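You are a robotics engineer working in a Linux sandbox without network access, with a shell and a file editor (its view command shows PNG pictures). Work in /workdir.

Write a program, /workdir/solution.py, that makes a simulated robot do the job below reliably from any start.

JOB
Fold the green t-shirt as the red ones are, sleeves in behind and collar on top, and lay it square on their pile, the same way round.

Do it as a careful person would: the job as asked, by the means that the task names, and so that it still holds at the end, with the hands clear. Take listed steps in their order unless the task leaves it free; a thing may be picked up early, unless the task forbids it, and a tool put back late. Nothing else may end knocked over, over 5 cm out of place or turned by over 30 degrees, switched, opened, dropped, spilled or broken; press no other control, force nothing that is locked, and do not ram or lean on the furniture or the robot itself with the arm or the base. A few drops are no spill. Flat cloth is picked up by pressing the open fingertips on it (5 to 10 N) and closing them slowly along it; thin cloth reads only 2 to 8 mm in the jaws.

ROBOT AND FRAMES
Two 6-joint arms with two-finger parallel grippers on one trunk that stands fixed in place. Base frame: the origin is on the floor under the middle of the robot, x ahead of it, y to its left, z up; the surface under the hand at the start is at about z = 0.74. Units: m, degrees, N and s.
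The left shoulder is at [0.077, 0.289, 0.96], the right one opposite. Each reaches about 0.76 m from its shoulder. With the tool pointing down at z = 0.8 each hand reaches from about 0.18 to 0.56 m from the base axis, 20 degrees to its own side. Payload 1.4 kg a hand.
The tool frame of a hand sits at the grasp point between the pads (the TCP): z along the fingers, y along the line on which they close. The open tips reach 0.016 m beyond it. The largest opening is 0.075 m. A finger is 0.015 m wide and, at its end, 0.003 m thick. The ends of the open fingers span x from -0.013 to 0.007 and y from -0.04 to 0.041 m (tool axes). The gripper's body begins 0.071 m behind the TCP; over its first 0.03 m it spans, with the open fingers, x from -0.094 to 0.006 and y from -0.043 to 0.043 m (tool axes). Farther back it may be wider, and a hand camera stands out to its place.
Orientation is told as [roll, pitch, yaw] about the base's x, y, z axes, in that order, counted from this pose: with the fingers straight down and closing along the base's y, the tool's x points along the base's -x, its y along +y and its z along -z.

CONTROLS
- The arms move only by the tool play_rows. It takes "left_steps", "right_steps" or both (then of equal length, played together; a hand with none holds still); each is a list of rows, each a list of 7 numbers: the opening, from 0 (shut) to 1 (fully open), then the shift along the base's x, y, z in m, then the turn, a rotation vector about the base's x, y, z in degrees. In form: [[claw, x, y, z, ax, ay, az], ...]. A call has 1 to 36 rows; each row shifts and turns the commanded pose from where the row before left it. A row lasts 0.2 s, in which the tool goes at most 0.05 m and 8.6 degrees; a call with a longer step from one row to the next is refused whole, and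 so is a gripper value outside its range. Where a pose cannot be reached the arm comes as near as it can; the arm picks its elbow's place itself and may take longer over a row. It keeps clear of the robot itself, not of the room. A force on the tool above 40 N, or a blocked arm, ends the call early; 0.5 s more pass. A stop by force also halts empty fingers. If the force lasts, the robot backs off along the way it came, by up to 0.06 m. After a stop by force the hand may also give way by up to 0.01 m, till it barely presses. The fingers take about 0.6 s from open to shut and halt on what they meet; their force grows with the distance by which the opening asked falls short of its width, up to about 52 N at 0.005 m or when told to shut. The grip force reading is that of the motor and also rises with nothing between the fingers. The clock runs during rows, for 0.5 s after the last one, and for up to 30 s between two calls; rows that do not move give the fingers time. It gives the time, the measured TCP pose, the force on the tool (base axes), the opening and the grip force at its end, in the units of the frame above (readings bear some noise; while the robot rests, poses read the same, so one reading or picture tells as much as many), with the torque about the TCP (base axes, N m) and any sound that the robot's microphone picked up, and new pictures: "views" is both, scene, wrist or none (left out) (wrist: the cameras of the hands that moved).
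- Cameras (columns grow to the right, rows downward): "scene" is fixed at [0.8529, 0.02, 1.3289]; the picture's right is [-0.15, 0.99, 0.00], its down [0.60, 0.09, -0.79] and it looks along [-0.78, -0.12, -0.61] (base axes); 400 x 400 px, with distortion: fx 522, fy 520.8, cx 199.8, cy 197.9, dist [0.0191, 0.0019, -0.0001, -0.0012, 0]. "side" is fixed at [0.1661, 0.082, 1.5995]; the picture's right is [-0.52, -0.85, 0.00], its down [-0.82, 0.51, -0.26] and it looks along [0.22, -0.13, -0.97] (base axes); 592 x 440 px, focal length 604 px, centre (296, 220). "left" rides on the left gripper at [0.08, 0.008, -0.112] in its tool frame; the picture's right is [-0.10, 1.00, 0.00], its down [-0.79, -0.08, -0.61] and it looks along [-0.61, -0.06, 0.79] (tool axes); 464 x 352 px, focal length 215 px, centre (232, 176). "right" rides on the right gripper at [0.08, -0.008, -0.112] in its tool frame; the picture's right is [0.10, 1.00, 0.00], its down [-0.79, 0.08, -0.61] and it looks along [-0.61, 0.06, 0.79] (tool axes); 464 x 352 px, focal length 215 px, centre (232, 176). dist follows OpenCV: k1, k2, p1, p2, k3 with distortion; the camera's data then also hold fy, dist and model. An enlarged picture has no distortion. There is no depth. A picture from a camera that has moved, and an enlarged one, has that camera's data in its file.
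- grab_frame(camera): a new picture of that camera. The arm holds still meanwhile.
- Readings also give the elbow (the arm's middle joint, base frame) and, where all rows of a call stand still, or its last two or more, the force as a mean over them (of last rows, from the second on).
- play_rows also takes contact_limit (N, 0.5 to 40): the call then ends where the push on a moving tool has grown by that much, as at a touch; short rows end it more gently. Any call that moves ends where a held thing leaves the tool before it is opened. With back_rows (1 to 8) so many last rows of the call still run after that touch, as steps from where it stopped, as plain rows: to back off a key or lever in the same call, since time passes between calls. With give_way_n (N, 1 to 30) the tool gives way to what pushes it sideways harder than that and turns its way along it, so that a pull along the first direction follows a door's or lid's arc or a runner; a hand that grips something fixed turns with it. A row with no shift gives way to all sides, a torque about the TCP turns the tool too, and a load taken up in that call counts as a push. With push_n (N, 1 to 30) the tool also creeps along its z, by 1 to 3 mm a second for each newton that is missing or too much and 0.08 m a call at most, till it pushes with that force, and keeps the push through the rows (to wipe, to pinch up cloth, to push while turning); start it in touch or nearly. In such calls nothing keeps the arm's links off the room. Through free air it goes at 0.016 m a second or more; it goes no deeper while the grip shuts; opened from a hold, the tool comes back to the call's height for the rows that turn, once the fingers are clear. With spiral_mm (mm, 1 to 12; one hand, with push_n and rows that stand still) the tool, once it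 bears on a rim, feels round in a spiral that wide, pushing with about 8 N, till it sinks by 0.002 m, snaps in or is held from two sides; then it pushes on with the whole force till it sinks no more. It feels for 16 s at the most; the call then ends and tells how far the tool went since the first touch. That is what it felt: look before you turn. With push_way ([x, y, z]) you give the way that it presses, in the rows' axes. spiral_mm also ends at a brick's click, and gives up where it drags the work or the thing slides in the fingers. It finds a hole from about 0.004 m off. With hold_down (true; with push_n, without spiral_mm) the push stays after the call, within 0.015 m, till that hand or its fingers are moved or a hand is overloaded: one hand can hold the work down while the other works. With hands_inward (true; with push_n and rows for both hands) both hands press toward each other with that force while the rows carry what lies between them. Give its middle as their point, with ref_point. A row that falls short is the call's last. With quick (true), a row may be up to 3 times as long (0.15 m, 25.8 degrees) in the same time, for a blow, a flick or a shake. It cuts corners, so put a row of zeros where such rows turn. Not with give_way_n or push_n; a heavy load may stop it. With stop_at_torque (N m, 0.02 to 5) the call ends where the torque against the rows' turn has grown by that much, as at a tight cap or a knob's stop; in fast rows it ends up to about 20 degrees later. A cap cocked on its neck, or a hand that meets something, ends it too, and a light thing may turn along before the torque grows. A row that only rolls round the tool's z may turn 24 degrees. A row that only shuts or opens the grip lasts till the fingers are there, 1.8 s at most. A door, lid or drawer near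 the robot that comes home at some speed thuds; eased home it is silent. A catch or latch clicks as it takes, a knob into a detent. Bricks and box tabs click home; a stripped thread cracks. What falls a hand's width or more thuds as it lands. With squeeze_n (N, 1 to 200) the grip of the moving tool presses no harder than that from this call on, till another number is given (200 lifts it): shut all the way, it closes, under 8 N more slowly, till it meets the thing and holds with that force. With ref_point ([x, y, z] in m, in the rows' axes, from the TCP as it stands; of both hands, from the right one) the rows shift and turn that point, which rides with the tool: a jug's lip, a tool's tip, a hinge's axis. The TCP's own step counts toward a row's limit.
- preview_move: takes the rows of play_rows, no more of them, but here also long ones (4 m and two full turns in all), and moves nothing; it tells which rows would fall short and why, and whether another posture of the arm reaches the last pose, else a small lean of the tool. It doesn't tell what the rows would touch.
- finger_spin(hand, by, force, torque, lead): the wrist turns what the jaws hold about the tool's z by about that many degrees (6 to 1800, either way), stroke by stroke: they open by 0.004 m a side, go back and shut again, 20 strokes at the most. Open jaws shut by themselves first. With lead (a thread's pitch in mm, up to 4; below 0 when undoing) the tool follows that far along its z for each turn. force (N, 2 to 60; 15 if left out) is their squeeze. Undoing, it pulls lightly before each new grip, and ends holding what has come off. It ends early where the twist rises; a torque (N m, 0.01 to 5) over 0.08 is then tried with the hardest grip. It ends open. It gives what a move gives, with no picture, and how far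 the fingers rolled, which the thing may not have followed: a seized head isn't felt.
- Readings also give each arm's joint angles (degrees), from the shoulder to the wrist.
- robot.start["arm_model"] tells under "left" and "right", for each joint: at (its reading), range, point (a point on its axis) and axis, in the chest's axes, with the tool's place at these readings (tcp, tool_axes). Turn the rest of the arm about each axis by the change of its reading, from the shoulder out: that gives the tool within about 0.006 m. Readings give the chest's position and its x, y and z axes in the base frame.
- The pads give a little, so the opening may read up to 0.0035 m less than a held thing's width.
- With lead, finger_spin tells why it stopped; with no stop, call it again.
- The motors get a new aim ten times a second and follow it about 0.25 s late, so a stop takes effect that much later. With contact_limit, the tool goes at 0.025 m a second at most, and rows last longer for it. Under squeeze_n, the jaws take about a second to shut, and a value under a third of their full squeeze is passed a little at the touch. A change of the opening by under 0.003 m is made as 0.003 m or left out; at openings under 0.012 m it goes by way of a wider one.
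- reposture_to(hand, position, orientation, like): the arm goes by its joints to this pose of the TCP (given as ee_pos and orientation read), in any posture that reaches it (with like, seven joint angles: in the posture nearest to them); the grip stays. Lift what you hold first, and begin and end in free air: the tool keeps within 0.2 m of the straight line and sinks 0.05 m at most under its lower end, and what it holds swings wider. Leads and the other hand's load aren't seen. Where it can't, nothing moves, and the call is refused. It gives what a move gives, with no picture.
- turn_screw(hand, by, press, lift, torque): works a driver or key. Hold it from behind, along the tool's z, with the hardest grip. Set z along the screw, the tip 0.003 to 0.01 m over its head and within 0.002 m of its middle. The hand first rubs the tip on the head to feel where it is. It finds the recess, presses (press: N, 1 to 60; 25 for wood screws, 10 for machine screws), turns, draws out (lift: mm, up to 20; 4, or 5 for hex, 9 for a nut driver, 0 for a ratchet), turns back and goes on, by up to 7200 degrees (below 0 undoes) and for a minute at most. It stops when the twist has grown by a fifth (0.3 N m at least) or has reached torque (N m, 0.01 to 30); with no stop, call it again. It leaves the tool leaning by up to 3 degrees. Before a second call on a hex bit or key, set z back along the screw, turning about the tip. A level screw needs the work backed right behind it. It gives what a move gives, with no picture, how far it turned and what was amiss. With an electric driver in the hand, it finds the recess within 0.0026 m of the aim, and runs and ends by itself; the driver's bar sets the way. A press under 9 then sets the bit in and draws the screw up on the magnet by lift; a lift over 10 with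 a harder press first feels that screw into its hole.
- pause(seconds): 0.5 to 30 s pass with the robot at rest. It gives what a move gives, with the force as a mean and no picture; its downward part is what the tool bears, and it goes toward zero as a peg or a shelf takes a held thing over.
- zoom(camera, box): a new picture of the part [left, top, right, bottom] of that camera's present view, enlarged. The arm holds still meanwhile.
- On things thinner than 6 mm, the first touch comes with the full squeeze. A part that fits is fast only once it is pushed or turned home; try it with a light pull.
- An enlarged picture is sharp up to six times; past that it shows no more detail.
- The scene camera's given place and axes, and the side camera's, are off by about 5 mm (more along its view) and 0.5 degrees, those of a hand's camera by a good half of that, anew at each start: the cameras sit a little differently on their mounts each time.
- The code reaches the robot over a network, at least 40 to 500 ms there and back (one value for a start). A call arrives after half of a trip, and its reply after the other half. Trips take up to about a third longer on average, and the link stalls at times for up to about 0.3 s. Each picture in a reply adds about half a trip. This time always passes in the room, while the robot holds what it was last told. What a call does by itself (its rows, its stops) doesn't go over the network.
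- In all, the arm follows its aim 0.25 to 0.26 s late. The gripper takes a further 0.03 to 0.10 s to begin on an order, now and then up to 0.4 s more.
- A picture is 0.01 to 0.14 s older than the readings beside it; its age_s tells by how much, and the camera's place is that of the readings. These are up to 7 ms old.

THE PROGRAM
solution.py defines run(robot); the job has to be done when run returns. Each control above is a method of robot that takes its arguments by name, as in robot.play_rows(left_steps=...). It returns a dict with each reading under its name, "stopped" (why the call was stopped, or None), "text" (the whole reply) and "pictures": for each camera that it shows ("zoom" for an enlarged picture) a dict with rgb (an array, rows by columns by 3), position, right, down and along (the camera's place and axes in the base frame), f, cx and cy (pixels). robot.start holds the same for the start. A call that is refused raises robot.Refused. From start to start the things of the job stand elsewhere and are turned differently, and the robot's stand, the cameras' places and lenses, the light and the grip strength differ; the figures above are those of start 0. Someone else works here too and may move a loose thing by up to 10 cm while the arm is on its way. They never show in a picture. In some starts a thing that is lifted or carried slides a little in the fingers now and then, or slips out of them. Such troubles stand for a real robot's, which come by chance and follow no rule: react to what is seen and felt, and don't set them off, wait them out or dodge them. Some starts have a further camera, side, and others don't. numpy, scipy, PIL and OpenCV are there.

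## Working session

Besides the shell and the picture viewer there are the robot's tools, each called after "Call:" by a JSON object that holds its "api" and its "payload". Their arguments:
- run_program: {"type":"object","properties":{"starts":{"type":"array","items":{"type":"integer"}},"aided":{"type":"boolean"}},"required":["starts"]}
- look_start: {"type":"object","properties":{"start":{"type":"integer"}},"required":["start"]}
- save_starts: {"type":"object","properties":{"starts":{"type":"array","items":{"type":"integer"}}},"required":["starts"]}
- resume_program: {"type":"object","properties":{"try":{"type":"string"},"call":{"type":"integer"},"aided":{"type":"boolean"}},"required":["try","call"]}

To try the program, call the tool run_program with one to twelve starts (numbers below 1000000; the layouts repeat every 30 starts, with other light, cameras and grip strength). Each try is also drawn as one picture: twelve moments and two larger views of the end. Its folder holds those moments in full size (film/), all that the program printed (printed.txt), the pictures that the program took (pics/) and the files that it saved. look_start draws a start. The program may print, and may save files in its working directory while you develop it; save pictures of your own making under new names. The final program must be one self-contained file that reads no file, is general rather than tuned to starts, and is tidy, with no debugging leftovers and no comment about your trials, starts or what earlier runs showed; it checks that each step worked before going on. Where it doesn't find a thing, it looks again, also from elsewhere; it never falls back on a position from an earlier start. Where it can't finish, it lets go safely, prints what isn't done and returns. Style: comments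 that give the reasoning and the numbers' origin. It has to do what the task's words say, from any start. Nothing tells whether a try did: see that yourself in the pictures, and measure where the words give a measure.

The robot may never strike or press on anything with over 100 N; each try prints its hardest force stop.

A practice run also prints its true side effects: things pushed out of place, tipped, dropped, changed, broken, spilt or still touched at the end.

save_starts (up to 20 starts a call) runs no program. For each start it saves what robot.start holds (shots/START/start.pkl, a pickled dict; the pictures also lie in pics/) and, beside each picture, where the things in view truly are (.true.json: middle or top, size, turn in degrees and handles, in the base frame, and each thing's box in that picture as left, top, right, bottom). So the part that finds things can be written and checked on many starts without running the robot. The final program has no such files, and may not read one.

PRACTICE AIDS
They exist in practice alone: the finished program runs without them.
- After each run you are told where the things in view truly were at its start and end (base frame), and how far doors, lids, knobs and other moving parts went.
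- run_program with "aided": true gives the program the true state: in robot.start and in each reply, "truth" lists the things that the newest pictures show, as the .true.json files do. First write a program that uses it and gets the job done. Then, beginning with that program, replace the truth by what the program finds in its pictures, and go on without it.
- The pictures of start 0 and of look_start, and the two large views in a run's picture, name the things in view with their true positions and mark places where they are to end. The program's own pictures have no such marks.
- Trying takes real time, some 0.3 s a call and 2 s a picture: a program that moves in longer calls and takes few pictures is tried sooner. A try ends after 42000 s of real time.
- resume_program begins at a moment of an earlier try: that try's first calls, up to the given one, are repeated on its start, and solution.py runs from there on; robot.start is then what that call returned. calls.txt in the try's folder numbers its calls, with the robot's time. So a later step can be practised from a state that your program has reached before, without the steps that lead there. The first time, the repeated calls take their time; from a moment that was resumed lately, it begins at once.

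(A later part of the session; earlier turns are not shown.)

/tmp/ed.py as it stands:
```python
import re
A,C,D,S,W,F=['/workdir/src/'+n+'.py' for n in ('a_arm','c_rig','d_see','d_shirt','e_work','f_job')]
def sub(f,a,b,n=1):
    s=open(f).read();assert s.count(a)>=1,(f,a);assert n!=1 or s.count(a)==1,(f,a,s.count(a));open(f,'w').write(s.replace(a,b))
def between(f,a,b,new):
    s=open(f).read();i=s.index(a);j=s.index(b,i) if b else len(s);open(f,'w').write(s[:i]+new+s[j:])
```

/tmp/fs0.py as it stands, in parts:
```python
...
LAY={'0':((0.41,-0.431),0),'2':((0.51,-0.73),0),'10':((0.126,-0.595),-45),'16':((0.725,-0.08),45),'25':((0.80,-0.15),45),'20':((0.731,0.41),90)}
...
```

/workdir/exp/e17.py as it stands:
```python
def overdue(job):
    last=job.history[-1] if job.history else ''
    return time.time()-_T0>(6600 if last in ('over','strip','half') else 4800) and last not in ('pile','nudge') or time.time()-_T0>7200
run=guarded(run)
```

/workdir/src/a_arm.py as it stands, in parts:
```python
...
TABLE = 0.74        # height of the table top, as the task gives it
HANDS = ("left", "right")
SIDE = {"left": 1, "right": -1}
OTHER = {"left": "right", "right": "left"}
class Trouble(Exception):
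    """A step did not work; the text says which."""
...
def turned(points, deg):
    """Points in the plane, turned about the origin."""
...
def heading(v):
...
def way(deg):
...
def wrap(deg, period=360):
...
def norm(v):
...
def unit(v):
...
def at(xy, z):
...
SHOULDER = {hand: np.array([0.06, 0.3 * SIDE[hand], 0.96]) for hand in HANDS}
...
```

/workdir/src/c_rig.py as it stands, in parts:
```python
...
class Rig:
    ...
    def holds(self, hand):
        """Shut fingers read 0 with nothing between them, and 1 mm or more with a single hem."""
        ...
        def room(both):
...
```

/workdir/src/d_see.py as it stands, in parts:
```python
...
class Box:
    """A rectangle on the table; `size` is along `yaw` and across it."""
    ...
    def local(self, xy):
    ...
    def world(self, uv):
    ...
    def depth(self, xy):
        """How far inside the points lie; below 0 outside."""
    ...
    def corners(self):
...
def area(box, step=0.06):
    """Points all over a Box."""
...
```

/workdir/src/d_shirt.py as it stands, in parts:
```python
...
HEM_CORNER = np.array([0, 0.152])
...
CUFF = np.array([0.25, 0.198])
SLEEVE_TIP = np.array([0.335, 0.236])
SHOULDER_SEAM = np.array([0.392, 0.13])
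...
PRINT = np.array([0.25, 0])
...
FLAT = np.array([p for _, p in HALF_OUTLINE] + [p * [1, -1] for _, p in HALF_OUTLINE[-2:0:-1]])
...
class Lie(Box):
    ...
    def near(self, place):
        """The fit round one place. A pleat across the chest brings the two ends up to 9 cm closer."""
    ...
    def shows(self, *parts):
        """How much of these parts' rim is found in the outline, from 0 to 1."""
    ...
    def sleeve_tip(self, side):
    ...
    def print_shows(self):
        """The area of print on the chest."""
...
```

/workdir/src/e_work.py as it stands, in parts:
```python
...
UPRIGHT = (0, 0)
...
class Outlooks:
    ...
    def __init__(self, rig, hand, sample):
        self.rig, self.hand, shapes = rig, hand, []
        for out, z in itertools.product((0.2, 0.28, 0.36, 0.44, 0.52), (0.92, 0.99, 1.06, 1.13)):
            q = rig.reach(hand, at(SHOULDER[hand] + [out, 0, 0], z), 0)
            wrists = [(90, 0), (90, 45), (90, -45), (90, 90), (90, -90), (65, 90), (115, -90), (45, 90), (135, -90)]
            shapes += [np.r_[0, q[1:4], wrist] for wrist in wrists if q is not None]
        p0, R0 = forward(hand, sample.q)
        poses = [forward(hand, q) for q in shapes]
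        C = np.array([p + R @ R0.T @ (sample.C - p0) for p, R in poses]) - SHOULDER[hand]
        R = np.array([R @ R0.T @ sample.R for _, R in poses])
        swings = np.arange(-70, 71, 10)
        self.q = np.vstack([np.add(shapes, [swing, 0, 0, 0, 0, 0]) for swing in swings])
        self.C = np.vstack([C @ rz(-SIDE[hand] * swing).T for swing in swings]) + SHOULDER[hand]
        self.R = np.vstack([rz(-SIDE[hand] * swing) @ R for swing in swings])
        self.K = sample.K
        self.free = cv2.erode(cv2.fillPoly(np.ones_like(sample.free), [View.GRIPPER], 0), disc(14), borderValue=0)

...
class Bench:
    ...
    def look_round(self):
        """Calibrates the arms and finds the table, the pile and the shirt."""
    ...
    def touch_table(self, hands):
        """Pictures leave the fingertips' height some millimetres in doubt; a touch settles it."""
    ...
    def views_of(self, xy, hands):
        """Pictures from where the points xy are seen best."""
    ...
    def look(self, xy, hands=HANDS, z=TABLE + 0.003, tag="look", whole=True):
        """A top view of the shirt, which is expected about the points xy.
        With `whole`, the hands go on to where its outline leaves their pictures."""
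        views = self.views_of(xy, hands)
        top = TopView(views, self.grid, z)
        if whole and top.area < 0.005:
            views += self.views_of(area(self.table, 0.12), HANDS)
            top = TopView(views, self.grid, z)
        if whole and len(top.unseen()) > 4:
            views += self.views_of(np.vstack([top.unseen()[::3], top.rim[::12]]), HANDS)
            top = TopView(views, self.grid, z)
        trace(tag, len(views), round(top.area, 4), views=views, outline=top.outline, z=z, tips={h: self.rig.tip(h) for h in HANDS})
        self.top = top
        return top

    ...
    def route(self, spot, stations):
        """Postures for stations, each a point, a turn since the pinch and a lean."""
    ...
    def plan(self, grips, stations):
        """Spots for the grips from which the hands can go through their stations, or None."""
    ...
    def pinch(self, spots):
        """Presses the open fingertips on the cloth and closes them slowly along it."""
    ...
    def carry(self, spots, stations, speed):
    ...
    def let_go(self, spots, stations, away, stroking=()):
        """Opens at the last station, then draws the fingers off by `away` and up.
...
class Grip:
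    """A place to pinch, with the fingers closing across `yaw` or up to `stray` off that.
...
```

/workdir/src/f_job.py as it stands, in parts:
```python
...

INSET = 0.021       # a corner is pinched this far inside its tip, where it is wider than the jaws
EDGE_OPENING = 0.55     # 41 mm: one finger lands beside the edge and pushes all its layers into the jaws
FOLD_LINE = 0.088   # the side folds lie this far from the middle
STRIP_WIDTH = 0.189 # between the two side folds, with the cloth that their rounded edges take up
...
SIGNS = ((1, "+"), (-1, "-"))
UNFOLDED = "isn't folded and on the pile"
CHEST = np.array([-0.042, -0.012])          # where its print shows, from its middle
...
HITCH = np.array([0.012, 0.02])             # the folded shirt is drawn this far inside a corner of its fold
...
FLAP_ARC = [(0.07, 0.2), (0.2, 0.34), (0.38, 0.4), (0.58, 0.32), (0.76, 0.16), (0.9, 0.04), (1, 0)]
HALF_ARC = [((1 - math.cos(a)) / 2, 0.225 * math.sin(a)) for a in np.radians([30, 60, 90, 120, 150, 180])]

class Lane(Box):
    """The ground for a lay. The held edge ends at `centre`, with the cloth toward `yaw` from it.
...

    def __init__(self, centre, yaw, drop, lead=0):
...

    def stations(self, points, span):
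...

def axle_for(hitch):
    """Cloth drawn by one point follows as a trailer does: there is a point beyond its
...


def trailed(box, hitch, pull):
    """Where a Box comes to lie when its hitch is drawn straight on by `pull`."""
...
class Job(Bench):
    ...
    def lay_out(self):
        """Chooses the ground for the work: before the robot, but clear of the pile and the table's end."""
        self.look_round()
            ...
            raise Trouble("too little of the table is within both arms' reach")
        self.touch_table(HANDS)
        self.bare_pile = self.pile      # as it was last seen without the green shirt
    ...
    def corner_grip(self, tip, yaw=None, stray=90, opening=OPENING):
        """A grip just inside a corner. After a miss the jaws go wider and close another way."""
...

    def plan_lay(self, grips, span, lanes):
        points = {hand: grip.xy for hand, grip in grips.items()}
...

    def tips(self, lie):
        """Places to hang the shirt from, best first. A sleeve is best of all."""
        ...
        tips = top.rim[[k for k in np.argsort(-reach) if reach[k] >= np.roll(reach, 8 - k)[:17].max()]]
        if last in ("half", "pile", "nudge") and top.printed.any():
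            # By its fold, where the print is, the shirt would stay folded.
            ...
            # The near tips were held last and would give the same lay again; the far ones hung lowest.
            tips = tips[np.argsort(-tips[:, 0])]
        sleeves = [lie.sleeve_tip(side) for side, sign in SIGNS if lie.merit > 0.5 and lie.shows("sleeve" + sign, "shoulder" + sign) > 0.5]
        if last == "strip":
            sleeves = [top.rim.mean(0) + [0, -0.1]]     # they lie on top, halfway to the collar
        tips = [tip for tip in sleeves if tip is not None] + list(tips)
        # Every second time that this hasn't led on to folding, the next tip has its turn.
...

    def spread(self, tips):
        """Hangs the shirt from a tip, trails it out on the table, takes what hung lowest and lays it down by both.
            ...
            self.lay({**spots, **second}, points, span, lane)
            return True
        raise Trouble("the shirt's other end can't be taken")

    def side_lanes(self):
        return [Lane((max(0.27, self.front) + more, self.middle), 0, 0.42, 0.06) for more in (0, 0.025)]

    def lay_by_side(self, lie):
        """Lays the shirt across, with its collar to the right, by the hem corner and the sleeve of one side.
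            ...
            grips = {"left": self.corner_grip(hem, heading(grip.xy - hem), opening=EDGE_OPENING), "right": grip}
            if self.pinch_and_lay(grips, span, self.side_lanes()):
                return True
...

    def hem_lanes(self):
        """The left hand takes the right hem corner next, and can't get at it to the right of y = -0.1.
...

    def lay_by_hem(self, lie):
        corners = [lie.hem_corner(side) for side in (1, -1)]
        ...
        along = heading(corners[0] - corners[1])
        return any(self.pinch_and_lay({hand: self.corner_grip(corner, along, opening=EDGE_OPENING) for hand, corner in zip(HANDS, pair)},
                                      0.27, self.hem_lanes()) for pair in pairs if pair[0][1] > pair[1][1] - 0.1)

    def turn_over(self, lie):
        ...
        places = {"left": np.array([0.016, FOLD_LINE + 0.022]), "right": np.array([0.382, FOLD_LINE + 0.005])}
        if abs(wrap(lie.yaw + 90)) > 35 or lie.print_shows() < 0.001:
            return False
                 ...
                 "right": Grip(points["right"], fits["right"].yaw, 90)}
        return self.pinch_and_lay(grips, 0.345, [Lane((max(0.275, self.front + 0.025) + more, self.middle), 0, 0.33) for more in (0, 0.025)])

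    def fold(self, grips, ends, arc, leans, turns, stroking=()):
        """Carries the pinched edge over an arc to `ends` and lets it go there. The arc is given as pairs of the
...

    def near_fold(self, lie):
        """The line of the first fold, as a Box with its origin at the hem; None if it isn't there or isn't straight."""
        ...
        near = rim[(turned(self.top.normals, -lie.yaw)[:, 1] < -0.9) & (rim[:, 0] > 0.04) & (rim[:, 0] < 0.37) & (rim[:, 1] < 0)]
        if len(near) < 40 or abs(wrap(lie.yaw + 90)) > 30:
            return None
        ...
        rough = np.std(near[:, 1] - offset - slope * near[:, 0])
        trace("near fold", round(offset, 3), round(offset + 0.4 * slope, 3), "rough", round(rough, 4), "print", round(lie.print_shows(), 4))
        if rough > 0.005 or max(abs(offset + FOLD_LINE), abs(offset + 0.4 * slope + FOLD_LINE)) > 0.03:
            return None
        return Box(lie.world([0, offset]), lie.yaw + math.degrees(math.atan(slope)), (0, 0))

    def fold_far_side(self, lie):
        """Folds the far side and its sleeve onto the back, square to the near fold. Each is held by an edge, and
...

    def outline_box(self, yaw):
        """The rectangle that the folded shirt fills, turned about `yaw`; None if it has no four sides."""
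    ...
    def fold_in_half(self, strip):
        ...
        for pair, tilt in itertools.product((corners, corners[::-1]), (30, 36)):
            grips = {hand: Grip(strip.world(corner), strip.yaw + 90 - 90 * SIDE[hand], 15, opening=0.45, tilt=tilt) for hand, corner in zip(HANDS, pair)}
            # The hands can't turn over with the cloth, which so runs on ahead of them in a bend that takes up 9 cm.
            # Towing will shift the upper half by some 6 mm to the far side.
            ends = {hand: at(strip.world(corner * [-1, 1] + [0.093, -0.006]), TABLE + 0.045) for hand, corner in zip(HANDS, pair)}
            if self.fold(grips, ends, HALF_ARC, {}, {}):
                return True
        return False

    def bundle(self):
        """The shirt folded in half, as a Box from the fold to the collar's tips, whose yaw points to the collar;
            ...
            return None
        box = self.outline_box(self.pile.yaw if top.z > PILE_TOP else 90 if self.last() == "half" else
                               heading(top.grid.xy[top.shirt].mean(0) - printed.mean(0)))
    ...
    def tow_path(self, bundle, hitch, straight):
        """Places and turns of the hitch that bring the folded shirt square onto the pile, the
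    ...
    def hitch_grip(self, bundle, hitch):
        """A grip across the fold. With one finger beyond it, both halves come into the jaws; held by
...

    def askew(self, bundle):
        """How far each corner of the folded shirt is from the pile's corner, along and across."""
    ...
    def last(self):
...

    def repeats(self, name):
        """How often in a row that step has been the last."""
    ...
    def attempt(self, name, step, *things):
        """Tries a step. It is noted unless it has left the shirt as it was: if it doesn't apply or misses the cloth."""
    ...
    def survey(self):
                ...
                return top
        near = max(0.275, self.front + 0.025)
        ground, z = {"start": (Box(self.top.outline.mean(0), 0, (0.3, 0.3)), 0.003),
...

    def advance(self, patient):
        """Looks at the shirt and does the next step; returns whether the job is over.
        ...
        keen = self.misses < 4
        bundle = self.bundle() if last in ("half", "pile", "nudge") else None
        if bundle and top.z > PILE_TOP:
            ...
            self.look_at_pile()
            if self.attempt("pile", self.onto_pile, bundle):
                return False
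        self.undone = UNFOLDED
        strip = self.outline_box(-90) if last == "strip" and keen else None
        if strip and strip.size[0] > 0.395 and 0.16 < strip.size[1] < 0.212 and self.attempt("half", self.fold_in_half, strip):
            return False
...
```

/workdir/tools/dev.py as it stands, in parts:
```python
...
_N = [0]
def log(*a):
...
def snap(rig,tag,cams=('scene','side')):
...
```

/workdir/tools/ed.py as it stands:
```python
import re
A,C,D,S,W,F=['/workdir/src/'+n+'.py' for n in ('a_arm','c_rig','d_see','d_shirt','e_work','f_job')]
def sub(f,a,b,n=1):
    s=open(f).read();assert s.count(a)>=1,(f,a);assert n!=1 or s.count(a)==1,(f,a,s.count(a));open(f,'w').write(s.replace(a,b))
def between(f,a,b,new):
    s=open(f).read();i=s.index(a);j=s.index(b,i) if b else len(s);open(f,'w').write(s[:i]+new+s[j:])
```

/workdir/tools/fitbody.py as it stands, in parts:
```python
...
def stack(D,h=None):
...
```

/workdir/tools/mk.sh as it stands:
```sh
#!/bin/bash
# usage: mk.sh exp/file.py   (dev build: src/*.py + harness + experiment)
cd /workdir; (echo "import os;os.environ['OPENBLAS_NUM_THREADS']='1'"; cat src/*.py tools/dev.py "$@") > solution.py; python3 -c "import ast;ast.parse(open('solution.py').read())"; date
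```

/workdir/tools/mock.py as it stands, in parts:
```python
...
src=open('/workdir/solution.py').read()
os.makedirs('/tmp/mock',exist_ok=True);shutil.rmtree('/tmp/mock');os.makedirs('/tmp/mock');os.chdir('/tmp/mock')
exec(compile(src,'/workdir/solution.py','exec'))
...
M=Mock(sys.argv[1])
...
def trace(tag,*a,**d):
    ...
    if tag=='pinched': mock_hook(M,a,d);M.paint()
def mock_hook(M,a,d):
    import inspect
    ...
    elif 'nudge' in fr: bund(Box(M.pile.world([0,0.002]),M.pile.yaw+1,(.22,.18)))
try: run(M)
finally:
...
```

```bash
cd /workdir; cp -r src old/src_026b; cat > /tmp/ln.py <<'E'
exec(open('/tmp/fs0.py').read())
PINCH, WRIST_R, CARRY = 0.62, 0.5, 0.72
L,R=("left",),("right",)
LAYS = {
 "spread": dict(drop=0.33, span=0.48, firm=0.3, cloth=[(-0.025, 0.26), (-0.025, -0.26), (0.29, 0.1), (0.25, -0.26)],
                needs=[(L, [(0.27, 0.08)], PINCH), (R, [(0.23, -0.18)], PINCH)]),
 "hem": dict(drop=0.42, span=0.27, firm=0.3, cloth=[(-0.03, 0.15), (-0.03, -0.15), (0.335, 0.236), (0.335, -0.236), (0.43,0)],
                needs=[(L, [(0.0, -0.14)], PINCH), (R, [(0.305, -0.21)], PINCH)]),
 "side": dict(drop=0.42, span=0.33, firm=0.3, cloth=[(0, 0.26), (0.3, 0.26), (0, -0.2), (0.17, -0.26), (0.44, -0.16)],
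                needs=[(L, [(0.155, 0.195)], WRIST_R), (R, [(0.3, -0.15)], PINCH)]),
 "over": dict(drop=0.33, span=0.35, firm=10, cloth=[(-0.025, 0.21), (0.1,0.26), (-0.025, -0.21), (0.1, -0.26), (0.33, -0.14)],
                needs=[(HANDS, [(0.195, 0.185)], PINCH), (HANDS, [(0.315, -0.105)], PINCH),
                       (L, [(0.01, -0.09), (0.16, -0.09)], WRIST_R+.02), (R, [(0.01, -0.32), (0.16, -0.32)], WRIST_R+.02),
                       (L, [(0.01, 0.11)], CARRY), (R, [(0.01, 0.11)], CARRY)])}
def find_lane(table,pile,drop,span,firm,cloth,needs):
    x,y,yaw=(g.ravel() for g in np.meshgrid(np.arange(0.27,0.4,0.005),np.arange(-0.35,0.35,0.01),np.arange(-50,51,2)))
    along=np.c_[np.cos(np.radians(yaw)),np.sin(np.radians(yaw))]
    centre=np.c_[x+span/2*np.abs(along[:,1]),y]
    def place(u,v): return centre+u*along+v*turned(along,90)
    def over(a): return a.clip(0)**2
    def stretch(hand,p,limit): return over(norm(p-SHOULDER[hand][:2])-limit)+over(0.27-p[:,0])
    edge=np.min([table.depth(place(*p)) for p in cloth],0);room=np.min([-pile.depth(place(*p)) for p in cloth],0)
    cost=firm*over(-edge)+0.2*over(0.105-room)+10*over(0.03-room)
    reach=[np.min([stretch(h,place(*p),limit) for h in hands for p in points],0) for hands,points,limit in needs]
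    cost+=10*sum(reach)
    short=[norm(place(drop,SIDE[h]*span/2)-SHOULDER[h][:2])-0.75 for h in HANDS]
    cost+=sum(over(s) for s in short)
    l,r=(place(*points[0])-SHOULDER['right'][:2] for _,points,_ in needs[:2])
    arm=(l*turned(unit(r),90)).sum(1)
    cost+=10*over(0.165-arm)
    cost+=1e-4*(x-0.27)+1e-4*y**2*3+1e-7*yaw**2
    k=cost.argmin()
    return Box(centre[k],yaw[k],(0,0)),f'cost {cost[k]*1e3:.2f} edge {edge[k]:.3f} room {room[k]:.3f} reach {np.sqrt(np.array(reach)[:,k]).round(3)} short {np.array(short)[:,k].round(2)} arm {arm[k]:.3f}'
if __name__=='__main__' and len(sys.argv)==1:
  for c,yaw in [((.36,-.68),0),((.36,-.48),0),((.41,-.43),0),((.41,-.73),0),((.46,-.58),0),((.46,-.73),0),((.51,-.73),0)]+[LAY[k] for k in ('10','16','25','20')]:
    pile=Box(c,yaw,(.222,.185));table=Box(pile.world([.19,.35]),yaw,(.8,1.12));print(c,yaw)
    for name,lay in LAYS.items():
        b,t=find_lane(table,pile,**lay)
        if yaw: print('  ',name,b.centre.round(3),b.yaw,t)
        else: print('  ',name,b.centre.round(3),b.yaw,t[:10],end='')
    if not yaw:
        front,end=c[0]-.21,c[1]+.91;y=min(.07,end-.15);w=float(np.clip((end-y-.22)*220,-16,-7))
        print('\n    old middle',np.clip(0,c[1]+.46,end-.26).round(3),'x',round(max(.27,front+.025),3),'hem',round(max(.28,front+.03)-.15*way(w)[1],3),round(y,3),round(w))
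E
python3 /tmp/ln.py
```

```text
(0.36, -0.68) 0
   spread [ 0.27 -0.03] 0 cost 0.00    hem [0.298 0.04 ] -10 cost 0.01    side [ 0.27 -0.03] 0 cost 0.00    over [ 0.27 -0.03] 0 cost 0.00 
    old middle -0.03 x 0.27 hem 0.314 0.07 -13
(0.36, -0.48) 0
   spread [0.27 0.  ] 0 cost 0.00    hem [0.27 0.09] 0 cost 0.00    side [0.27 0.  ] 0 cost 0.00    over [0.27 0.  ] 0 cost 0.00 
    old middle 0.0 x 0.27 hem 0.298 0.07 -7
(0.41, -0.43) 0
   spread [0.27 0.03] 0 cost 0.00    hem [0.27 0.09] 0 cost 0.00    side [0.27 0.03] 0 cost 0.00    over [0.27 0.03] 0 cost 0.00 
    old middle 0.03 x 0.27 hem 0.298 0.07 -7
(0.41, -0.73) 0
   spread [ 0.27 -0.08] 0 cost 0.00    hem [0.308 0.02 ] -14 cost 0.02    side [ 0.27 -0.08] 0 cost 0.00    over [ 0.27 -0.08] 0 cost 0.00 
    old middle -0.08 x 0.27 hem 0.32 0.03 -15
(0.46, -0.58) 0
   spread [0.275 0.   ] 0 cost 0.00    hem [0.285 0.08 ] -2 cost 0.00    side [0.27 0.  ] 0 cost 0.00    over [0.275 0.   ] 0 cost 0.00 
    old middle 0.0 x 0.275 hem 0.298 0.07 -7
(0.46, -0.73) 0
   spread [ 0.275 -0.08 ] 0 cost 0.00    hem [0.318 0.02 ] -14 cost 0.02    side [ 0.27 -0.08] 0 cost 0.00    over [ 0.298 -0.07 ] -6 cost 0.01 
    old middle -0.08 x 0.275 hem 0.32 0.03 -15
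(0.51, -0.73) 0
   spread [ 0.325 -0.08 ] 0 cost 0.01    hem [0.343 0.04 ] -12 cost 0.17    side [ 0.3  -0.08] 0 cost 0.00    over [ 0.395 -0.03 ] -20 cost 0.24 
    old middle -0.08 x 0.325 hem 0.37 0.03 -15
(0.126, -0.595) -45
   spread [ 0.39 -0.24] 30 cost 3.91 edge -0.112 room 0.254 reach [0.002 0.   ] short [-0.23 -0.01] arm 0.248
   hem [ 0.326 -0.02 ] -22 cost 7.60 edge -0.142 room 0.305 reach [0. 0.] short [ 0.04 -0.15] arm 0.163
   side [ 0.347 -0.32 ] 28 cost 1.97 edge -0.076 room 0.200 reach [0.001 0.003] short [-0.11 -0.01] arm 0.231
   over [ 0.387 -0.08 ] -42 cost 11.78 edge -0.005 room 0.202 reach [0.018 0.    0.01  0.    0.    0.   ] short [ 0.08 -0.28] arm 0.308
(0.725, -0.08) 45
   spread [0.308 0.29 ] -2 cost 0.30 edge -0.030 room 0.104 reach [0. 0.] short [-0.12 -0.09] arm 0.165
   hem [0.298 0.34 ] -12 cost 0.07 edge 0.063 room 0.097 reach [0.001 0.   ] short [-0.07 -0.  ] arm 0.276
   side [0.27 0.23] 0 cost 4.57 edge -0.034 room 0.024 reach [0.    0.016] short [-0.11 -0.02] arm 0.363
   over [0.322 0.25 ] 4 cost 0.02 edge 0.002 room 0.104 reach [0. 0. 0. 0. 0. 0.] short [-0.15 -0.03] arm 0.307
(0.8, -0.15) 45
   spread [0.387 0.25 ] -10 cost 0.25 edge -0.027 room 0.129 reach [0. 0.] short [-0.04 -0.09] arm 0.165
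   hem [0.299 0.24 ] -4 cost 0.02 edge -0.001 room 0.130 reach [0. 0.] short [-0.08  0.  ] arm 0.230
   side [0.315 0.29 ] -16 cost 0.06 edge 0.004 room 0.099 reach [0. 0.] short [-0.04 -0.06] arm 0.327
   over [0.337 0.24 ] 4 cost 0.02 edge 0.002 room 0.188 reach [0. 0. 0. 0. 0. 0.] short [-0.14 -0.02] arm 0.308
(0.731, 0.41) 90
   spread [0.27 0.32] 0 cost 6.99 edge -0.140 room 0.078 reach [0.    0.002] short [-0.15 -0.09] arm 0.156
   hem [0.27 0.27] 0 cost 10.39 edge -0.166 room 0.029 reach [0.    0.008] short [-0.11  0.02] arm 0.232
   side [0.287 0.25 ] -6 cost 17.77 edge -0.226 room 0.026 reach [0.   0.01] short [-0.08 -0.04] arm 0.354
   over [0.33 0.32] 20 cost 126.29 edge -0.090 room -0.002 reach [0.    0.    0.    0.    0.    0.046] short [-0.15  0.11] arm 0.313
```

```bash
cd /workdir; python3 - <<'E'
exec(open('/workdir/tools/ed.py').read())
between(F,"class Lane(Box):","def axle_for",'''class Lay:
    """A way to lay the shirt down, as measured in top views: u runs from the held edge along the cloth, v to the left.
    The cloth hangs `drop` from hands that are `span` apart, the right one `lead` ahead, and comes to lie
    within `cloth`. `needs` is what the next steps must get at: one of the hands, at one of the places,
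    so far from its shoulder. `firm` says how bad it is if cloth hangs over the table's edge."""

    def __init__(self, drop, span, cloth, needs, lead=0, firm=0.3):
        self.drop, self.span, self.cloth, self.needs, self.lead, self.firm = drop, span, cloth, needs, lead, firm

    def site(self, table, pile):
        """The best place and turn for this lay, and how far its needs fall short there. Each bound costs the square
        of what it is passed by; where all can be kept, the lay is straight ahead and close to the robot."""
        x, y, yaw = (g.ravel() for g in np.meshgrid(np.arange(NEAREST, 0.4, 0.005), np.arange(-0.35, 0.35, 0.01), np.arange(-50, 51, 2)))
        along = np.c_[np.cos(np.radians(yaw)), np.sin(np.radians(yaw))]
        centre = np.c_[x + self.span / 2 * np.abs(along[:, 1]), y]

        def place(u, v):
            return centre + u * along + v * turned(along, 90)

        def over(length):
            return length.clip(0)**2

        def stretch(hand, point, most):
            return over(norm(point - SHOULDER[hand][:2]) - most) + over(NEAREST - point[:, 0])

        cloth = np.array([place(*p) for p in self.cloth])
        to_pile = -pile.depth(cloth).max(0)
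        # The left hand has to keep 17 cm beside the right arm when both pinch next.
        left, right = (place(*places[0]) - SHOULDER["right"][:2] for _, places, _ in self.needs[:2])
        faults = over(0.17 - (left * turned(unit(right), 90)).sum(1)) + over(0.03 - to_pile) + self.firm / 10 * over(-table.depth(cloth).min(0))
        faults += sum(np.min([stretch(hand, place(*p), most) for hand in hands for p in places], 0) for hands, places, most in self.needs)
        run = sum(stretch(hand, place(self.drop, side * self.span / 2), 0.75) for hand, side in SIDE.items())
        k = (faults + 0.1 * run + 0.02 * over(0.105 - to_pile) + 1e-5 * (x + 3 * y**2 + (yaw / 30)**2)).argmin()
        return Box(centre[k], float(yaw[k]), (0, 0)), math.sqrt(faults[k])


# A hand pinches up to 0.66 m from its shoulder and lets go up to 0.75 m from it; 4 cm are kept to spare. Where
# the fingers must close one way, the place given is that of the wrist, 12 cm behind the tilted tips.
LAYS = {"spread": Lay(0.33, 0.48, [(-0.025, 0.26), (-0.025, -0.26), (0.29, 0.1), (0.25, -0.26)],
                      [(["left"], [(0.27, 0.08)], 0.62), (["right"], [(0.23, -0.18)], 0.62)]),
        "hem": Lay(0.42, 0.27, [(-0.03, 0.15), (-0.03, -0.15), (0.335, 0.236), (0.335, -0.236), (0.43, 0)],
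                   [(["left"], [(-0.01, -0.14)], 0.62), (["right"], [(0.305, -0.21)], 0.62)]),
        "side": Lay(0.42, 0.33, [(0, 0.26), (0.3, 0.26), (0, -0.2), (0.17, -0.26), (0.44, -0.16)],
                    [(["left"], [(0.155, 0.195)], 0.5), (["right"], [(0.3, -0.15)], 0.62)], lead=0.06),
        "over": Lay(0.33, 0.35, [(-0.025, 0.21), (0.1, 0.26), (-0.025, -0.21), (0.1, -0.26), (0.33, -0.14)],
                    [(HANDS, [(0.195, 0.185)], 0.62), (HANDS, [(0.315, -0.105)], 0.62),
                     (["left"], [(0.01, -0.09), (0.16, -0.09)], 0.55), (["right"], [(0.01, -0.32), (0.16, -0.32)], 0.55),
                     (["left"], [(0.01, 0.11)], 0.71), (["right"], [(0.01, 0.11)], 0.71)], firm=10)}


class Lane(Box):
    """The hands' way for a Lay whose held edge is to end at `centre`, with the cloth toward `yaw` from it."""

    def __init__(self, centre, yaw, lay):
        super().__init__(centre, yaw, (0, 0))
        self.lay, self.runs = lay, dict.fromkeys(HANDS, lay.drop + 0.06)

    def line(self, gone, width):
        """The point midway between the hands, and how far their line is turned because one has a shorter run."""
        left, right = (min(self.runs[hand], (self.lay.drop + 0.06) * (1 - gone)) for hand in HANDS)
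        return self.world([(left + right) / 2, 0]), math.degrees(math.atan2(right - left, width))

    def stations(self, points, span):
        """From the points up to the top, and from there down, for hands `span` apart."""
        start, across = (points["left"] + points["right"]) / 2, points["left"] - points["right"]
        lead, high = self.lay.lead, self.lay.drop + 0.035
        width = math.sqrt(max(span**2 - lead**2, 0.01))
        square = wrap(self.yaw + 90 - heading(across))
        peak, fan = self.line(0, width)
        up, down = {}, {}
        for hand, side in SIDE.items():
            def station(centre, fan, z, share, width, slope):
                (along, rise), turn = way(slope), (square + fan) * share
                ahead = -side * lead / 2 * share * at(-along * way(self.yaw), rise)
                return at(centre + side * width / 2 * way(heading(across) + turn), TABLE + z) + ahead, turn, UPRIGHT
            up[hand] = [(at(points[hand], TABLE + 0.06), 0, UPRIGHT),
                        station(start + 0.25 * (peak - start), fan, 0.17, 0.4, min(norm(across), width), 90),
                        station(start + 0.65 * (peak - start), fan, 0.1 + 0.55 * high, 0.85, width - 0.03, 90),
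                        station(peak, fan, high, 1, width + 0.015, 90)]
            down[hand] = [station(*self.line(gone, width), 0.009 + (high - 0.009) * left, 1, width + more, slope)
                          for gone, left, more, slope in ((0.05, 0.88, 0.012, 90), (0.25, 0.66, 0.012, 75), (0.5, 0.42, 0.012, 55),
                                                          (0.75, 0.2, 0.008, 35), (0.9, 0.06, 0.003, 15), (1, 0, -0.002, 0))]
        return up, down

    def shorten(self, rig, points, span):
        """Takes as much off each hand's run as its arm is too short for, with a centimetre to spare."""
        while min(self.runs.values()) > 0.2:
            short = {hand for wide in (span, span + 0.06) for hand, up in self.stations(points, wide)[0].items()
                     if rig.reach(hand, up[-1][0] + at(0.01 * way(self.yaw), 0), self.yaw) is None}
            if not short:
                break
            self.runs = {hand: min(run - 0.01 * (hand in short), self.runs[OTHER[hand]] + 0.11) for hand, run in self.runs.items()}


class Flap:
    """A Grip on an edge that is to be folded over to `end`. On the way the hand turns by `turn`
    and its tips swing back by `lean`; with `stroke` it draws the cloth flat as it leaves."""

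    def __init__(self, grip, end, turn=0, lean=0, stroke=False):
        self.grip, self.end, self.turn, self.lean, self.stroke = grip, end, turn, lean, stroke


def mirrored(edge, xy, along, slack, height):
    """Where a point beyond the far fold belongs once that is made; `edge` is the near fold. It is
    drawn taut `along` the fold, and left short by `slack` so as not to drag the shirt."""
    u, v = edge.local(xy)
    return at(edge.world([u + along, 2 * STRIP_WIDTH - v + slack]), TABLE + height)


''')
sub(F,'INSET = 0.021 ','NEAREST = 0.27      # closer to the robot than this, a hand at the table would meet its platform\nINSET = 0.021 ')
between(F,'''        """Chooses the ground for the work''','        self.touch_table(HANDS)','''        """Chooses the ground for each lay."""
        self.look_round()
        self.sites = {}
        for name, lay in LAYS.items():
            self.sites[name], short = lay.site(self.table, self.pile)
            trace("site", name, self.sites[name].centre, self.sites[name].yaw, round(short, 3))
            if short > 0.06:
                raise Trouble("too little of the table is within both arms' reach")
''')
between(F,"    def plan_lay(","    def tips(",'''    def lanes(self, name, points, span):
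        """The Lane at the site of a lay, and one a little farther out."""
        site = self.sites[name]
        for more in (0, 0.025):
            lane = Lane(site.world([more, 0]), site.yaw, LAYS[name])
            lane.shorten(self.rig, points, span)
            trace("lane", lane.centre, lane.yaw, {h: round(r, 2) for h, r in lane.runs.items()})
            yield lane

    def pinch_and_lay(self, name, grips, span):
        points = {hand: grip.xy for hand, grip in grips.items()}
        for lane in self.lanes(name, points, span):
            up, down = lane.stations(points, span)
            spots = self.plan(grips, {hand: up[hand] + down[hand] for hand in HANDS})
            if spots:
                self.pinch(spots)
                self.lay(spots, points, span, lane)
                return True
        trace("no plan", points)
        return False

''')
sub(F,'''            tips = tips[np.argsort(-tips[:, 0])]
        sleeves = [lie.sleeve_tip(side) for side, sign in SIGNS if lie.merit > 0.5 and lie.shows("sleeve" + sign, "shoulder" + sign) > 0.5]
        if last == "strip":
            sleeves = [top.rim.mean(0) + [0, -0.1]]     # they lie on top, halfway to the collar
''','''            tips = tips[np.argsort(-self.site().local(tips)[:, 0])]
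        # Of the sleeves, the one on the right as seen from the front leads to the shirt's lying face up.
        sleeves = [lie.sleeve_tip(side) for side, sign in (SIGNS[::-1] if lie.print_shows() > 0.001 else SIGNS)
                   if lie.merit > 0.5 and lie.shows("sleeve" + sign, "shoulder" + sign) > 0.5]
        if last == "strip":
            sleeves = [top.rim.mean(0) + 0.1 * way(self.site().yaw - 90)]     # they lie on top, halfway to the collar
''')
between(F,"    def spread(","    def lay_by_side(",'''    def trail(self, tips):
        """Hangs the shirt from a tip and trails it out on the table, toward the right. Gives the trail's direction, and
        the right hand's Spot, as that keeps hold of the tip; the left hand serves where only it gets there, and lets go."""
        rig, site = self.rig, self.sites["spread"]
        high, *ends = site.world([[0.25, 0.11], *([u, -0.27] for u in (0.03, 0.06, 0.09, 0.12))])
        ways = {"right": (ends[0], (0.42, 0.3, 0.21, 0.15, 0.1)),
                "left": (next((p for p in ends if self.table.depth(p) > 0.04), ends[-1]), (0.42, 0.3, 0.19, 0.09, 0.012))}
        for hand, tip in [(hand, tip) for some in (tips[:1], tips[1:3], tips[3:]) for hand in ways for tip in some]:
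            grip, (end, heights) = self.corner_grip(tip), ways[hand]
            up = [at(grip.xy, grip.z + 0.08), at((grip.xy + high) / 2, TABLE + 0.3), at(high, TABLE + 0.53)]
            down = [at(high + (end - high) * gone, TABLE + z) for gone, z in zip((0.1, 0.25, 0.5, 0.75, 1), heights)]
            # High up the tips have to point outward. They swing out early, so that the elbow needn't straighten and brake.
            up, down = ([(p, 0, np.interp(p[2] - TABLE, [0.12, 0.3, 0.53], [0, 48, 92]) * unit((p - SHOULDER[hand])[:2])) for p in points] for points in (up, down))
            spots = self.plan({hand: grip}, {hand: up + down})
            if spots:
                break
        else:
            raise Trouble("the shirt lies out of reach")
        self.pinch(spots)
        self.carry(spots, {hand: up}, 0.27)
        self.carry(spots, {hand: down}, 0.27)
        if hand == "left":
            self.let_go(spots, {hand: down}, 0.012 * unit(end - high))
        return Box(end, heading(end - high), (0, 0)), {} if hand == "left" else spots

    def spread(self, tips):
        """Trails the shirt out by a tip, takes what hung lowest too and lays it down by both.
        Below a sleeve hangs the other sleeve or the opposite hem corner, and both lay the shirt open."""
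        trail, held = self.trail(tips)
        ground = Box(trail.world([-0.31, 0]), trail.yaw, (0.38, 0.26)) if held else Box(trail.world([-0.23, 0]), trail.yaw, (0.54, 0.26))
        for self.misses in range(3):
            top = self.look(area(ground), ["left"] if held else HANDS, tag="trail", whole=not held)
            if held and not self.rig.holds("right") or not len(top.rim):
                raise Trouble("the shirt has slipped out")
            rim = trail.local(top.rim)
            low = top.rim[(norm(rim) * (rim[:, 0] < 0)).argmax()]
            grips = {"left": self.corner_grip(low)} | ({} if held else {"right": self.corner_grip(top.rim[norm(top.rim - low).argmax()])})
            points = {"right": trail.centre} | {hand: grip.xy for hand, grip in grips.items()}
            span = min(0.42, norm(low - points["right"]))
            lane = next(self.lanes("spread", points, span))
            spots = self.plan(grips, {hand: lane.stations(points, span)[0][hand][:1] for hand in grips})
            if not spots:
                break
            try:
                self.pinch(spots)
            except Miss as miss:
                trace("MISS", miss)
                continue
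            self.lay(held | spots, points, span, lane)
            return True
        raise Trouble("the shirt's other end can't be taken")

''')
sub(F,"self.pinch_and_lay(grips, span, self.side_lanes())",'self.pinch_and_lay("side", grips, span)')
between(F,"    def hem_lanes(","    def lay_by_hem(","")
sub(F,'''        return any(self.pinch_and_lay({hand: self.corner_grip(corner, along, opening=EDGE_OPENING) for hand, corner in zip(HANDS, pair)},
                                      0.27, self.hem_lanes()) for pair in pairs if pair[0][1] > pair[1][1] - 0.1)''',
'''        return any(self.pinch_and_lay("hem", {hand: self.corner_grip(corner, along, opening=EDGE_OPENING) for hand, corner in zip(HANDS, pair)}, 0.27)
                   for pair in pairs if pair[0][1] > pair[1][1] - 0.1)''')
sub(F,"        if abs(wrap(lie.yaw + 90)) > 35 or lie.print_shows() < 0.001:",'''        if abs(wrap(lie.yaw + 90 - self.sites["side"].yaw)) > 35 or lie.print_shows() < 0.001:''')
sub(F,"self.pinch_and_lay(grips, 0.345, [Lane((max(0.275, self.front + 0.025) + more, self.middle), 0, 0.33) for more in (0, 0.025)])",'self.pinch_and_lay("over", grips, 0.345)')
between(F,"    def fold(self,","    def near_fold(",'''    def fold(self, flaps, arc):
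        """Carries Flaps (hand -> Flap) over an arc and lets them go. The arc is given as
        pairs of the way gone and the height, both as shares of the whole way."""
        grips = {hand: flap.grip for hand, flap in flaps.items()}
        chords = {hand: flap.end[:2] - flap.grip.xy for hand, flap in flaps.items()}
        travel = unit(sum(chords.values()))

        def arcs(starts):
            return {hand: [(at(starts[hand].xy + chords[hand] * gone, TABLE + (flap.end[2] - TABLE) * min(1, 0.4 + 2 * gone) + norm(chords[hand]) * high),
                            flap.turn * min(1, gone * 1.2), flap.grip.tilt * way(flap.grip.yaw) - travel * flap.lean * max(0, gone * 1.5 - 0.5))
                           for gone, high in arc]
                    for hand, flap in flaps.items()}
        spots = self.plan(grips, arcs(grips))
        if not spots:
            trace("no plan", {h: g.xy for h, g in grips.items()})
            return False
        self.pinch(spots)
        stations = arcs(spots)
        if any(q is None for hand, spot in spots.items() for q in self.route(spot, stations[hand])):
            stations = arcs(grips)
        self.carry(spots, stations, 0.14)
        trace("folded", {h: (self.rig.tip(h), flaps[h].end, float(self.rig.width(h))) for h in spots})
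        snap(self.rig, "fold", ("scene", "side") + tuple(spots))
        self.let_go(spots, stations, 0.03 * travel, [hand for hand, flap in flaps.items() if flap.stroke])
        return True

''')
sub(F,"if len(near) < 40 or abs(wrap(lie.yaw + 90)) > 30:",'if len(near) < 40 or abs(wrap(lie.yaw + 90 - self.site().yaw)) > 30:')
sub(F,', "print", round(lie.print_shows(), 4))\n        if rough',')\n        if rough')
between(F,"    def fold_far_side(","    def outline_box(",'''    def hem_flap(self, edge, corner):
        """The far hem corner, taken by its side seam."""
        grip = Grip(corner.world([0.02, -0.016 - 0.003 * min(self.misses, 2)]), corner.yaw, 45, opening=EDGE_OPENING)
        return Flap(grip, mirrored(edge, grip.xy, -0.004, 0.005, 0.015), lean=40)

    def fold_far_side(self, lie):
        """Folds the far side and its sleeve onto the back, square to the near fold. Each is held by an edge, and
        the hand turns as that edge has to: the sleeve would otherwise go on pointing away, and end doubled back.
        Where only one arm reaches that far, it takes the sleeve and leaves the hem corner for the next step."""
        edge, tip = self.near_fold(lie), lie.sleeve_tip(1)
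        if edge is None or tip is None:
            return False
        hem = self.hem_flap(edge, Box(lie.near(HEM_CORNER).world(HEM_CORNER), lie.yaw, (0, 0)))
        sleeve, flaps = Box(tip, lie.near(SLEEVE_TIP).yaw, (0, 0)), []
        cuff, shoulder = unit(CUFF - SLEEVE_TIP), unit(SHOULDER_SEAM - SLEEVE_TIP)
        for along, inward in ((cuff, shoulder), (shoulder, cuff)):
            xy, yaw = sleeve.world(0.018 * along + (0.013 + 0.003 * min(self.misses, 2)) * inward), sleeve.yaw + heading(along)
            flaps.append(Flap(Grip(xy, yaw, 30, opening=EDGE_OPENING, strict=0), mirrored(edge, xy, 0.004, 0.018, 0.025),
                              turn=2 * wrap(edge.yaw - yaw, 180), stroke=True))
        choices = [{"left": hem, "right": flap} for flap in flaps] + [{hand: flap} for flap in flaps for hand in HANDS]
        return any(self.fold(choice, FLAP_ARC) for choice in choices)

    def fold_hem_corner(self, strip):
        """Folds in the far hem corner, if that still stands out from the strip."""
        edge = self.near_fold(Box(strip.world([0, FOLD_LINE] - strip.size / 2), strip.yaw, (0, 0)))
        if edge is None:
            return False
        rim = edge.local(self.top.rim)
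        corner = rim[(rim @ [-0.6, 1]).argmax()]
        trace("hem corner", corner)
        if corner[0] > 0.05 or corner[1] < STRIP_WIDTH + 0.02:
            return False
        flap = self.hem_flap(edge, Box(edge.world(corner), edge.yaw, (0, 0)))
        return any(self.fold({hand: flap}, FLAP_ARC) for hand in HANDS)

''')
between(F,"            grips = {hand: Grip(strip.world(corner), strip.yaw + 90","                return True\n        return False\n\n    def bundle",'''            # The hands can't turn over with the cloth, which so runs on ahead of them in a bend that takes up 9 cm.
            # Towing will shift the upper half by some 6 mm to the far side.
            flaps = {hand: Flap(Grip(strip.world(corner), strip.yaw + 90 - 90 * SIDE[hand], 15, opening=0.45, tilt=tilt),
                                at(strip.world(corner * [-1, 1] + [0.093, -0.006]), TABLE + 0.045)) for hand, corner in zip(HANDS, pair)}
            if self.fold(flaps, HALF_ARC):
''')
sub(F,'else 90 if self.last() == "half" else','else self.site().yaw + 90 if self.last() == "half" else')
sub(F,'''    def repeats(self, name):''','''    def site(self):
        """Where the last lay was made."""
        return self.sites[next((name for name in reversed(self.history) if name in LAYS), "spread")]

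    def repeats(self, name):''')
between(F,"        near = max(0.275, self.front + 0.025)","    def advance(",'''        site = self.site()
        middle, size, z = {"start": (site.local(self.top.outline.mean(0)), (0.3, 0.3), 0.003),
                           "over": ((0.16, 0), (0.42, 0.5), 0.003),
                           "strip": ((0.1, 0), (0.3, 0.5), 0.007),
                           "half": ((0.1, 0.1), (0.3, 0.32), 0.015),
                           "across": ((0.14, -0.05), (0.34, 0.36), 0.015),
                           "pile": ((0.2, 0), (0.5, 0.52), 0.015)}.get(last, ((0.2, 0), (0.5, 0.52), 0.003))
        return self.look(area(Box(site.world(middle), site.yaw, size)), z=TABLE + z, tag="after_" + last)

''')
sub(F,'bundle = self.bundle() if last in ("half", "pile", "nudge") else None','bundle = self.bundle() if last in FOLDED_AFTER else None')
sub(F,'if last in ("half", "pile", "nudge") and top.printed.any():','if last in FOLDED_AFTER and top.printed.any():')
sub(F,'UNFOLDED = ','FOLDED_AFTER = ("half", "across", "pile", "nudge")      # the steps after which the shirt is folded up\nUNFOLDED = ')
sub(F,'''            if self.attempt("pile", self.onto_pile, bundle):
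                return False''','''            if self.attempt("pile", self.onto_pile, bundle) or self.repeats("across") < 2 and self.attempt("across", self.hand_across, bundle):
                return False''')
sub(F,'''self.outline_box(-90) if last == "strip" and keen else None
''','''self.outline_box(self.site().yaw - 90) if last == "strip" and keen else None
        if strip and self.repeats("strip") < 3 and self.attempt("strip", self.fold_hem_corner, strip):
            return False
''')
sub(F,'''    def askew(self, bundle):''','''    def hand_across(self, bundle):
        """Tows the folded shirt with the left hand to where the right one can take it, 0.6 m from its shoulder."""
        hitch = HITCH - bundle.size / 2
        grip, line = self.hitch_grip(bundle, hitch), bundle.yaw + heading(hitch - axle_for(hitch))
        pulls = [SHOULDER["right"][:2] + 0.6 * way(yaw) - grip.xy for yaw in range(0, 70, 5)]
        pulls = [pull for pull in pulls if abs(wrap(heading(pull) - line)) < 45 and self.pile.depth(grip.xy + pull) < -0.06]
        for pull in sorted(pulls, key=lambda pull: self.tow_path(trailed(bundle, hitch, pull), hitch, 0.08)[2]):
            turn = wrap(trailed(bundle, hitch, pull).yaw - bundle.yaw)
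            stations = {"left": [(at(grip.xy + gone * pull, TABLE + z), gone * turn, UPRIGHT) for gone, z in ((0, 0.015), (0.2, 0.025), (0.8, 0.025), (1, 0.014))]}
            spots = self.plan({"left": grip}, stations)
            if spots:
                trace("across", pull, round(turn))
                self.pinch(spots)
                self.carry(spots, stations, 0.12)
                self.let_go(spots, stations, 0.015 * unit(pull))
                return True
        return False

    def askew(self, bundle):''')
sub(W,'''        views = self.views_of(xy, hands)
        top = TopView''','''        views = self.views_of(xy[self.table.depth(xy) > -0.05], hands)
        top = TopView''')
sub(W,"swings = np.arange(-70, 71, 10)","swings = np.arange(-90, 71, 10)")
s=open('/workdir/tools/mock.py').read()
i=s.index("def mock_hook");j=s.index("try: run(M)")
s=s[:i]+'''RNG=np.random.default_rng(int(os.environ.get('S',0)));N=float(os.environ.get('N',0))
def mock_hook(M,a,d):
    import inspect
    fr={f.function:f.frame for f in inspect.stack()};J=fr['pinch'].f_locals['self'];M.print_=None
    def up(b): M.shape=b.world(FLAT);M.print_=Box(b.world(PRINT),0,(.05,.05)).corners()
    def bund(b): M.shape=b.corners();M.print_=Box(b.world([-.04,-.012]),0,(.06,.06)).corners()
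    def site(n,uv,yaw): s=J.sites[n];return Box(s.world(uv)+N*RNG.normal(0,.01,2),s.yaw+yaw+N*RNG.normal(0,2),(0,0))
    if 'trail' in fr:
        L=fr['trail'].f_locals;t=Box(L['end'],heading(L['end']-L['high']),(0,0));k=.38 if L['hand']=='right' else .47
        M.shape=t.world(np.array([[0,0],[-.15,.05],[-k+.12,.12],[-k,0.04],[-k+.1,-.06],[-.1,-.04]]))
    elif 'spread' in fr: b=site('spread',[.275,-.06],176);M.shape=b.world(np.c_[FLAT[:,0].clip(None,.3),FLAT[:,1]])
    elif 'lay_by_side' in fr: up(site('side',[.175,0.2],-87))
    elif 'lay_by_hem' in fr: up(site('hem',[-.012,0],3))
    elif 'turn_over' in fr: M.b=b=site('over',[.08,.205],-88);M.shape=b.world(np.c_[FLAT[:,0],FLAT[:,1].clip(-0.088)])
    elif 'fold_far_side' in fr:
        M.shape=M.b.world(np.c_[FLAT[:,0],FLAT[:,1].clip(-0.088,0.095)])
        if len(a[0])==1: M.shape=M.b.world([(0,-.088),(0,.152),(.05,.15),(.3,.1),(.4,.095),(.428,.048),(.428,-.048),(.4,-.088)])
    elif 'fold_hem_corner' in fr: M.shape=M.b.world(np.c_[FLAT[:,0],FLAT[:,1].clip(-0.088,0.095)])
    elif 'fold_in_half' in fr: bund(Box(M.b.world([0.105,0]),M.b.yaw+180,(0.21,0.185)))
    elif 'hand_across' in fr: L=fr['hand_across'].f_locals;bund(trailed(L['bundle'],L['hitch'],L['pull']))
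    elif 'onto_pile' in fr: bund(Box(M.pile.world([0,0.015]),M.pile.yaw+7,(.22,.18)))
    elif 'nudge' in fr: bund(Box(M.pile.world([0,0.002]),M.pile.yaw+1,(.22,.18)))
def overdue(job): return len(job.history)>11 or job.history.count('nudge') and len(job.history)>job.history.index('nudge')+1 or job.history[-1:]==['pile'] and _N[0]>700
'''+s[j:]
s=s.replace("os.makedirs('/tmp/mock',exist_ok=True);shutil.rmtree('/tmp/mock');os.makedirs('/tmp/mock');os.chdir('/tmp/mock')","D='/tmp/mock'+sys.argv[1];os.makedirs(D,exist_ok=True);shutil.rmtree(D);os.makedirs(D);os.chdir(D)")
open('/workdir/tools/mock.py','w').write(s)
E
tools/mk.sh exp/e17.py; cat > tools/ml.sh <<'E'
#!/bin/bash
# usage: ml.sh layouts... : run the mock and print the essentials
cd /workdir
printf '%s\n' "$@" | xargs -P2 -I{} sh -c 'python3 tools/mock.py {} > /tmp/mock{}.out 2>&1'
for l in "$@"; do echo "=== $l"; tail -4 /tmp/mock$l.out|cut -c1-200; grep -aE "^   # (${PAT:-site|after_|lane|no plan|TROUBLE|MISS|tow |across|nudge|END})|Error|File" /tmp/mock$l/log.txt | sed 's/np.float64//g;s/array//g' | cut -c5-150 | awk '/^ after|^ site/{printf "\n"} {printf "%s |", $0}' | head -${H:-16} | cut -c1-${W:-330}; echo; done
E
chmod +x tools/ml.sh; tools/ml.sh 0 16
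```

```text
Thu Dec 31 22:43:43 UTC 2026
=== 0
Not done: the green shirt isn't of the pile's size.
time 197.99999999999994 calls 221 cpu 10.249382278

 site spread [0.27 0.03] 0.0 0.0 |
 site hem [0.28 0.1 ] 0.0 0.0 |
 site side [0.27 0.03] 0.0 0.0 |
 site over [0.27 0.03] 0.0 0.0 |
 after_start 2 0.0326 | lane [0.27 0.03] 0.0 {'left': 0.39, 'right': 0.39} |
 after_spread 2 0.099 | lane [0.28 0.1 ] 0.0 {'left': 0.48, 'right': 0.47} |
 after_hem 2 0.1393 | lane [0.27 0.03] 0.0 {'left': 0.48, 'right': 0.48} |
 after_side 2 0.1404 | lane [0.27 0.03] 0.0 {'left': 0.39, 'right': 0.39} |
 after_over 2 0.1069 |
 after_strip 2 0.0753 |
 after_half 2 0.0376 | tow [13, 13, 13, 14, 15, 17] 13 0.56 |
 after_pile | nudge [ 0.088 -0.061] [ 0.004 -0.033] expect [0.007 0.001] -1.5 |
 after_nudge | nudge [ 0.087 -0.061] [ 0.008 -0.012] expect [ 0.004 -0.002] -0.1 | END isn't of the pile's size |

=== 16
Not done: the green shirt isn't folded and on the pile. In the end, the shirt lies out of reach.
time 218.99999999999986 calls 260 cpu 13.065168174

 site spread [0.295 0.29 ] 0.0 0.006 |
 site hem [0.313 0.34 ] -14.0 0.001 |
 site side [0.377 0.04 ] -6.0 0.018 |
 site over [0.304 0.25 ] 8.0 0.0 |
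 after_start 2 0.0329 | lane [0.295 0.29 ] 0.0 {'left': 0.39, 'right': 0.39} |
 after_spread 4 0.0991 | lane [0.313 0.34 ] -14.0 {'left': 0.45, 'right': 0.41} |
 after_hem 2 0.14 | lane [0.377 0.04 ] -6.0 {'left': 0.4, 'right': 0.41} |
 after_side 4 0.1407 | lane [0.304 0.25 ] 8.0 {'left': 0.39, 'right': 0.37} |
 after_over 2 0.1069 | no plan {'left': ([0.492, 0.464]), 'right': ([0.617, 0.181])} | no plan {'left': ([0.492, 0.464]), 'right': ([0.616, 0.174])} |
 after_strip 2 0.086 |
 after_strip 2 0.0747 | no plan {'left': ([0.349, 0.059]), 'right': ([0.501, 0.088])} | no plan {'left': ([0.349, 0.059]), 'right': ([0.501, 0.088])} |
 after_half 2 0.0378 | tow [79, 72, 64, 57, 51, 44] 44 0.74 | tow [79, 72, 64, 57, 51, 44] 51 0.77 | tow [79, 72, 64, 57, 51, 44] 57 0.78 | tow [79, 72, 64, 57, 51, 44] 64 0.8 | tow [79, 72, 64, 57, 51, 44] 72 0.81 | tow [79, 72, 64, 57, 51, 44] 79 0.83 | no plan [0.456 0.282] | across [ 0.028 -0.158] -20 |
 after_across 2 0.0356 | tow [104, 97, 90, 84, 75, 64] 64 0.74 |
 after_pile | TROUBLE the shirt lies out of reach |
 after_spread 2 0.0391 | TROUBLE the shirt lies out of reach | END isn't folded and on the pile |
```

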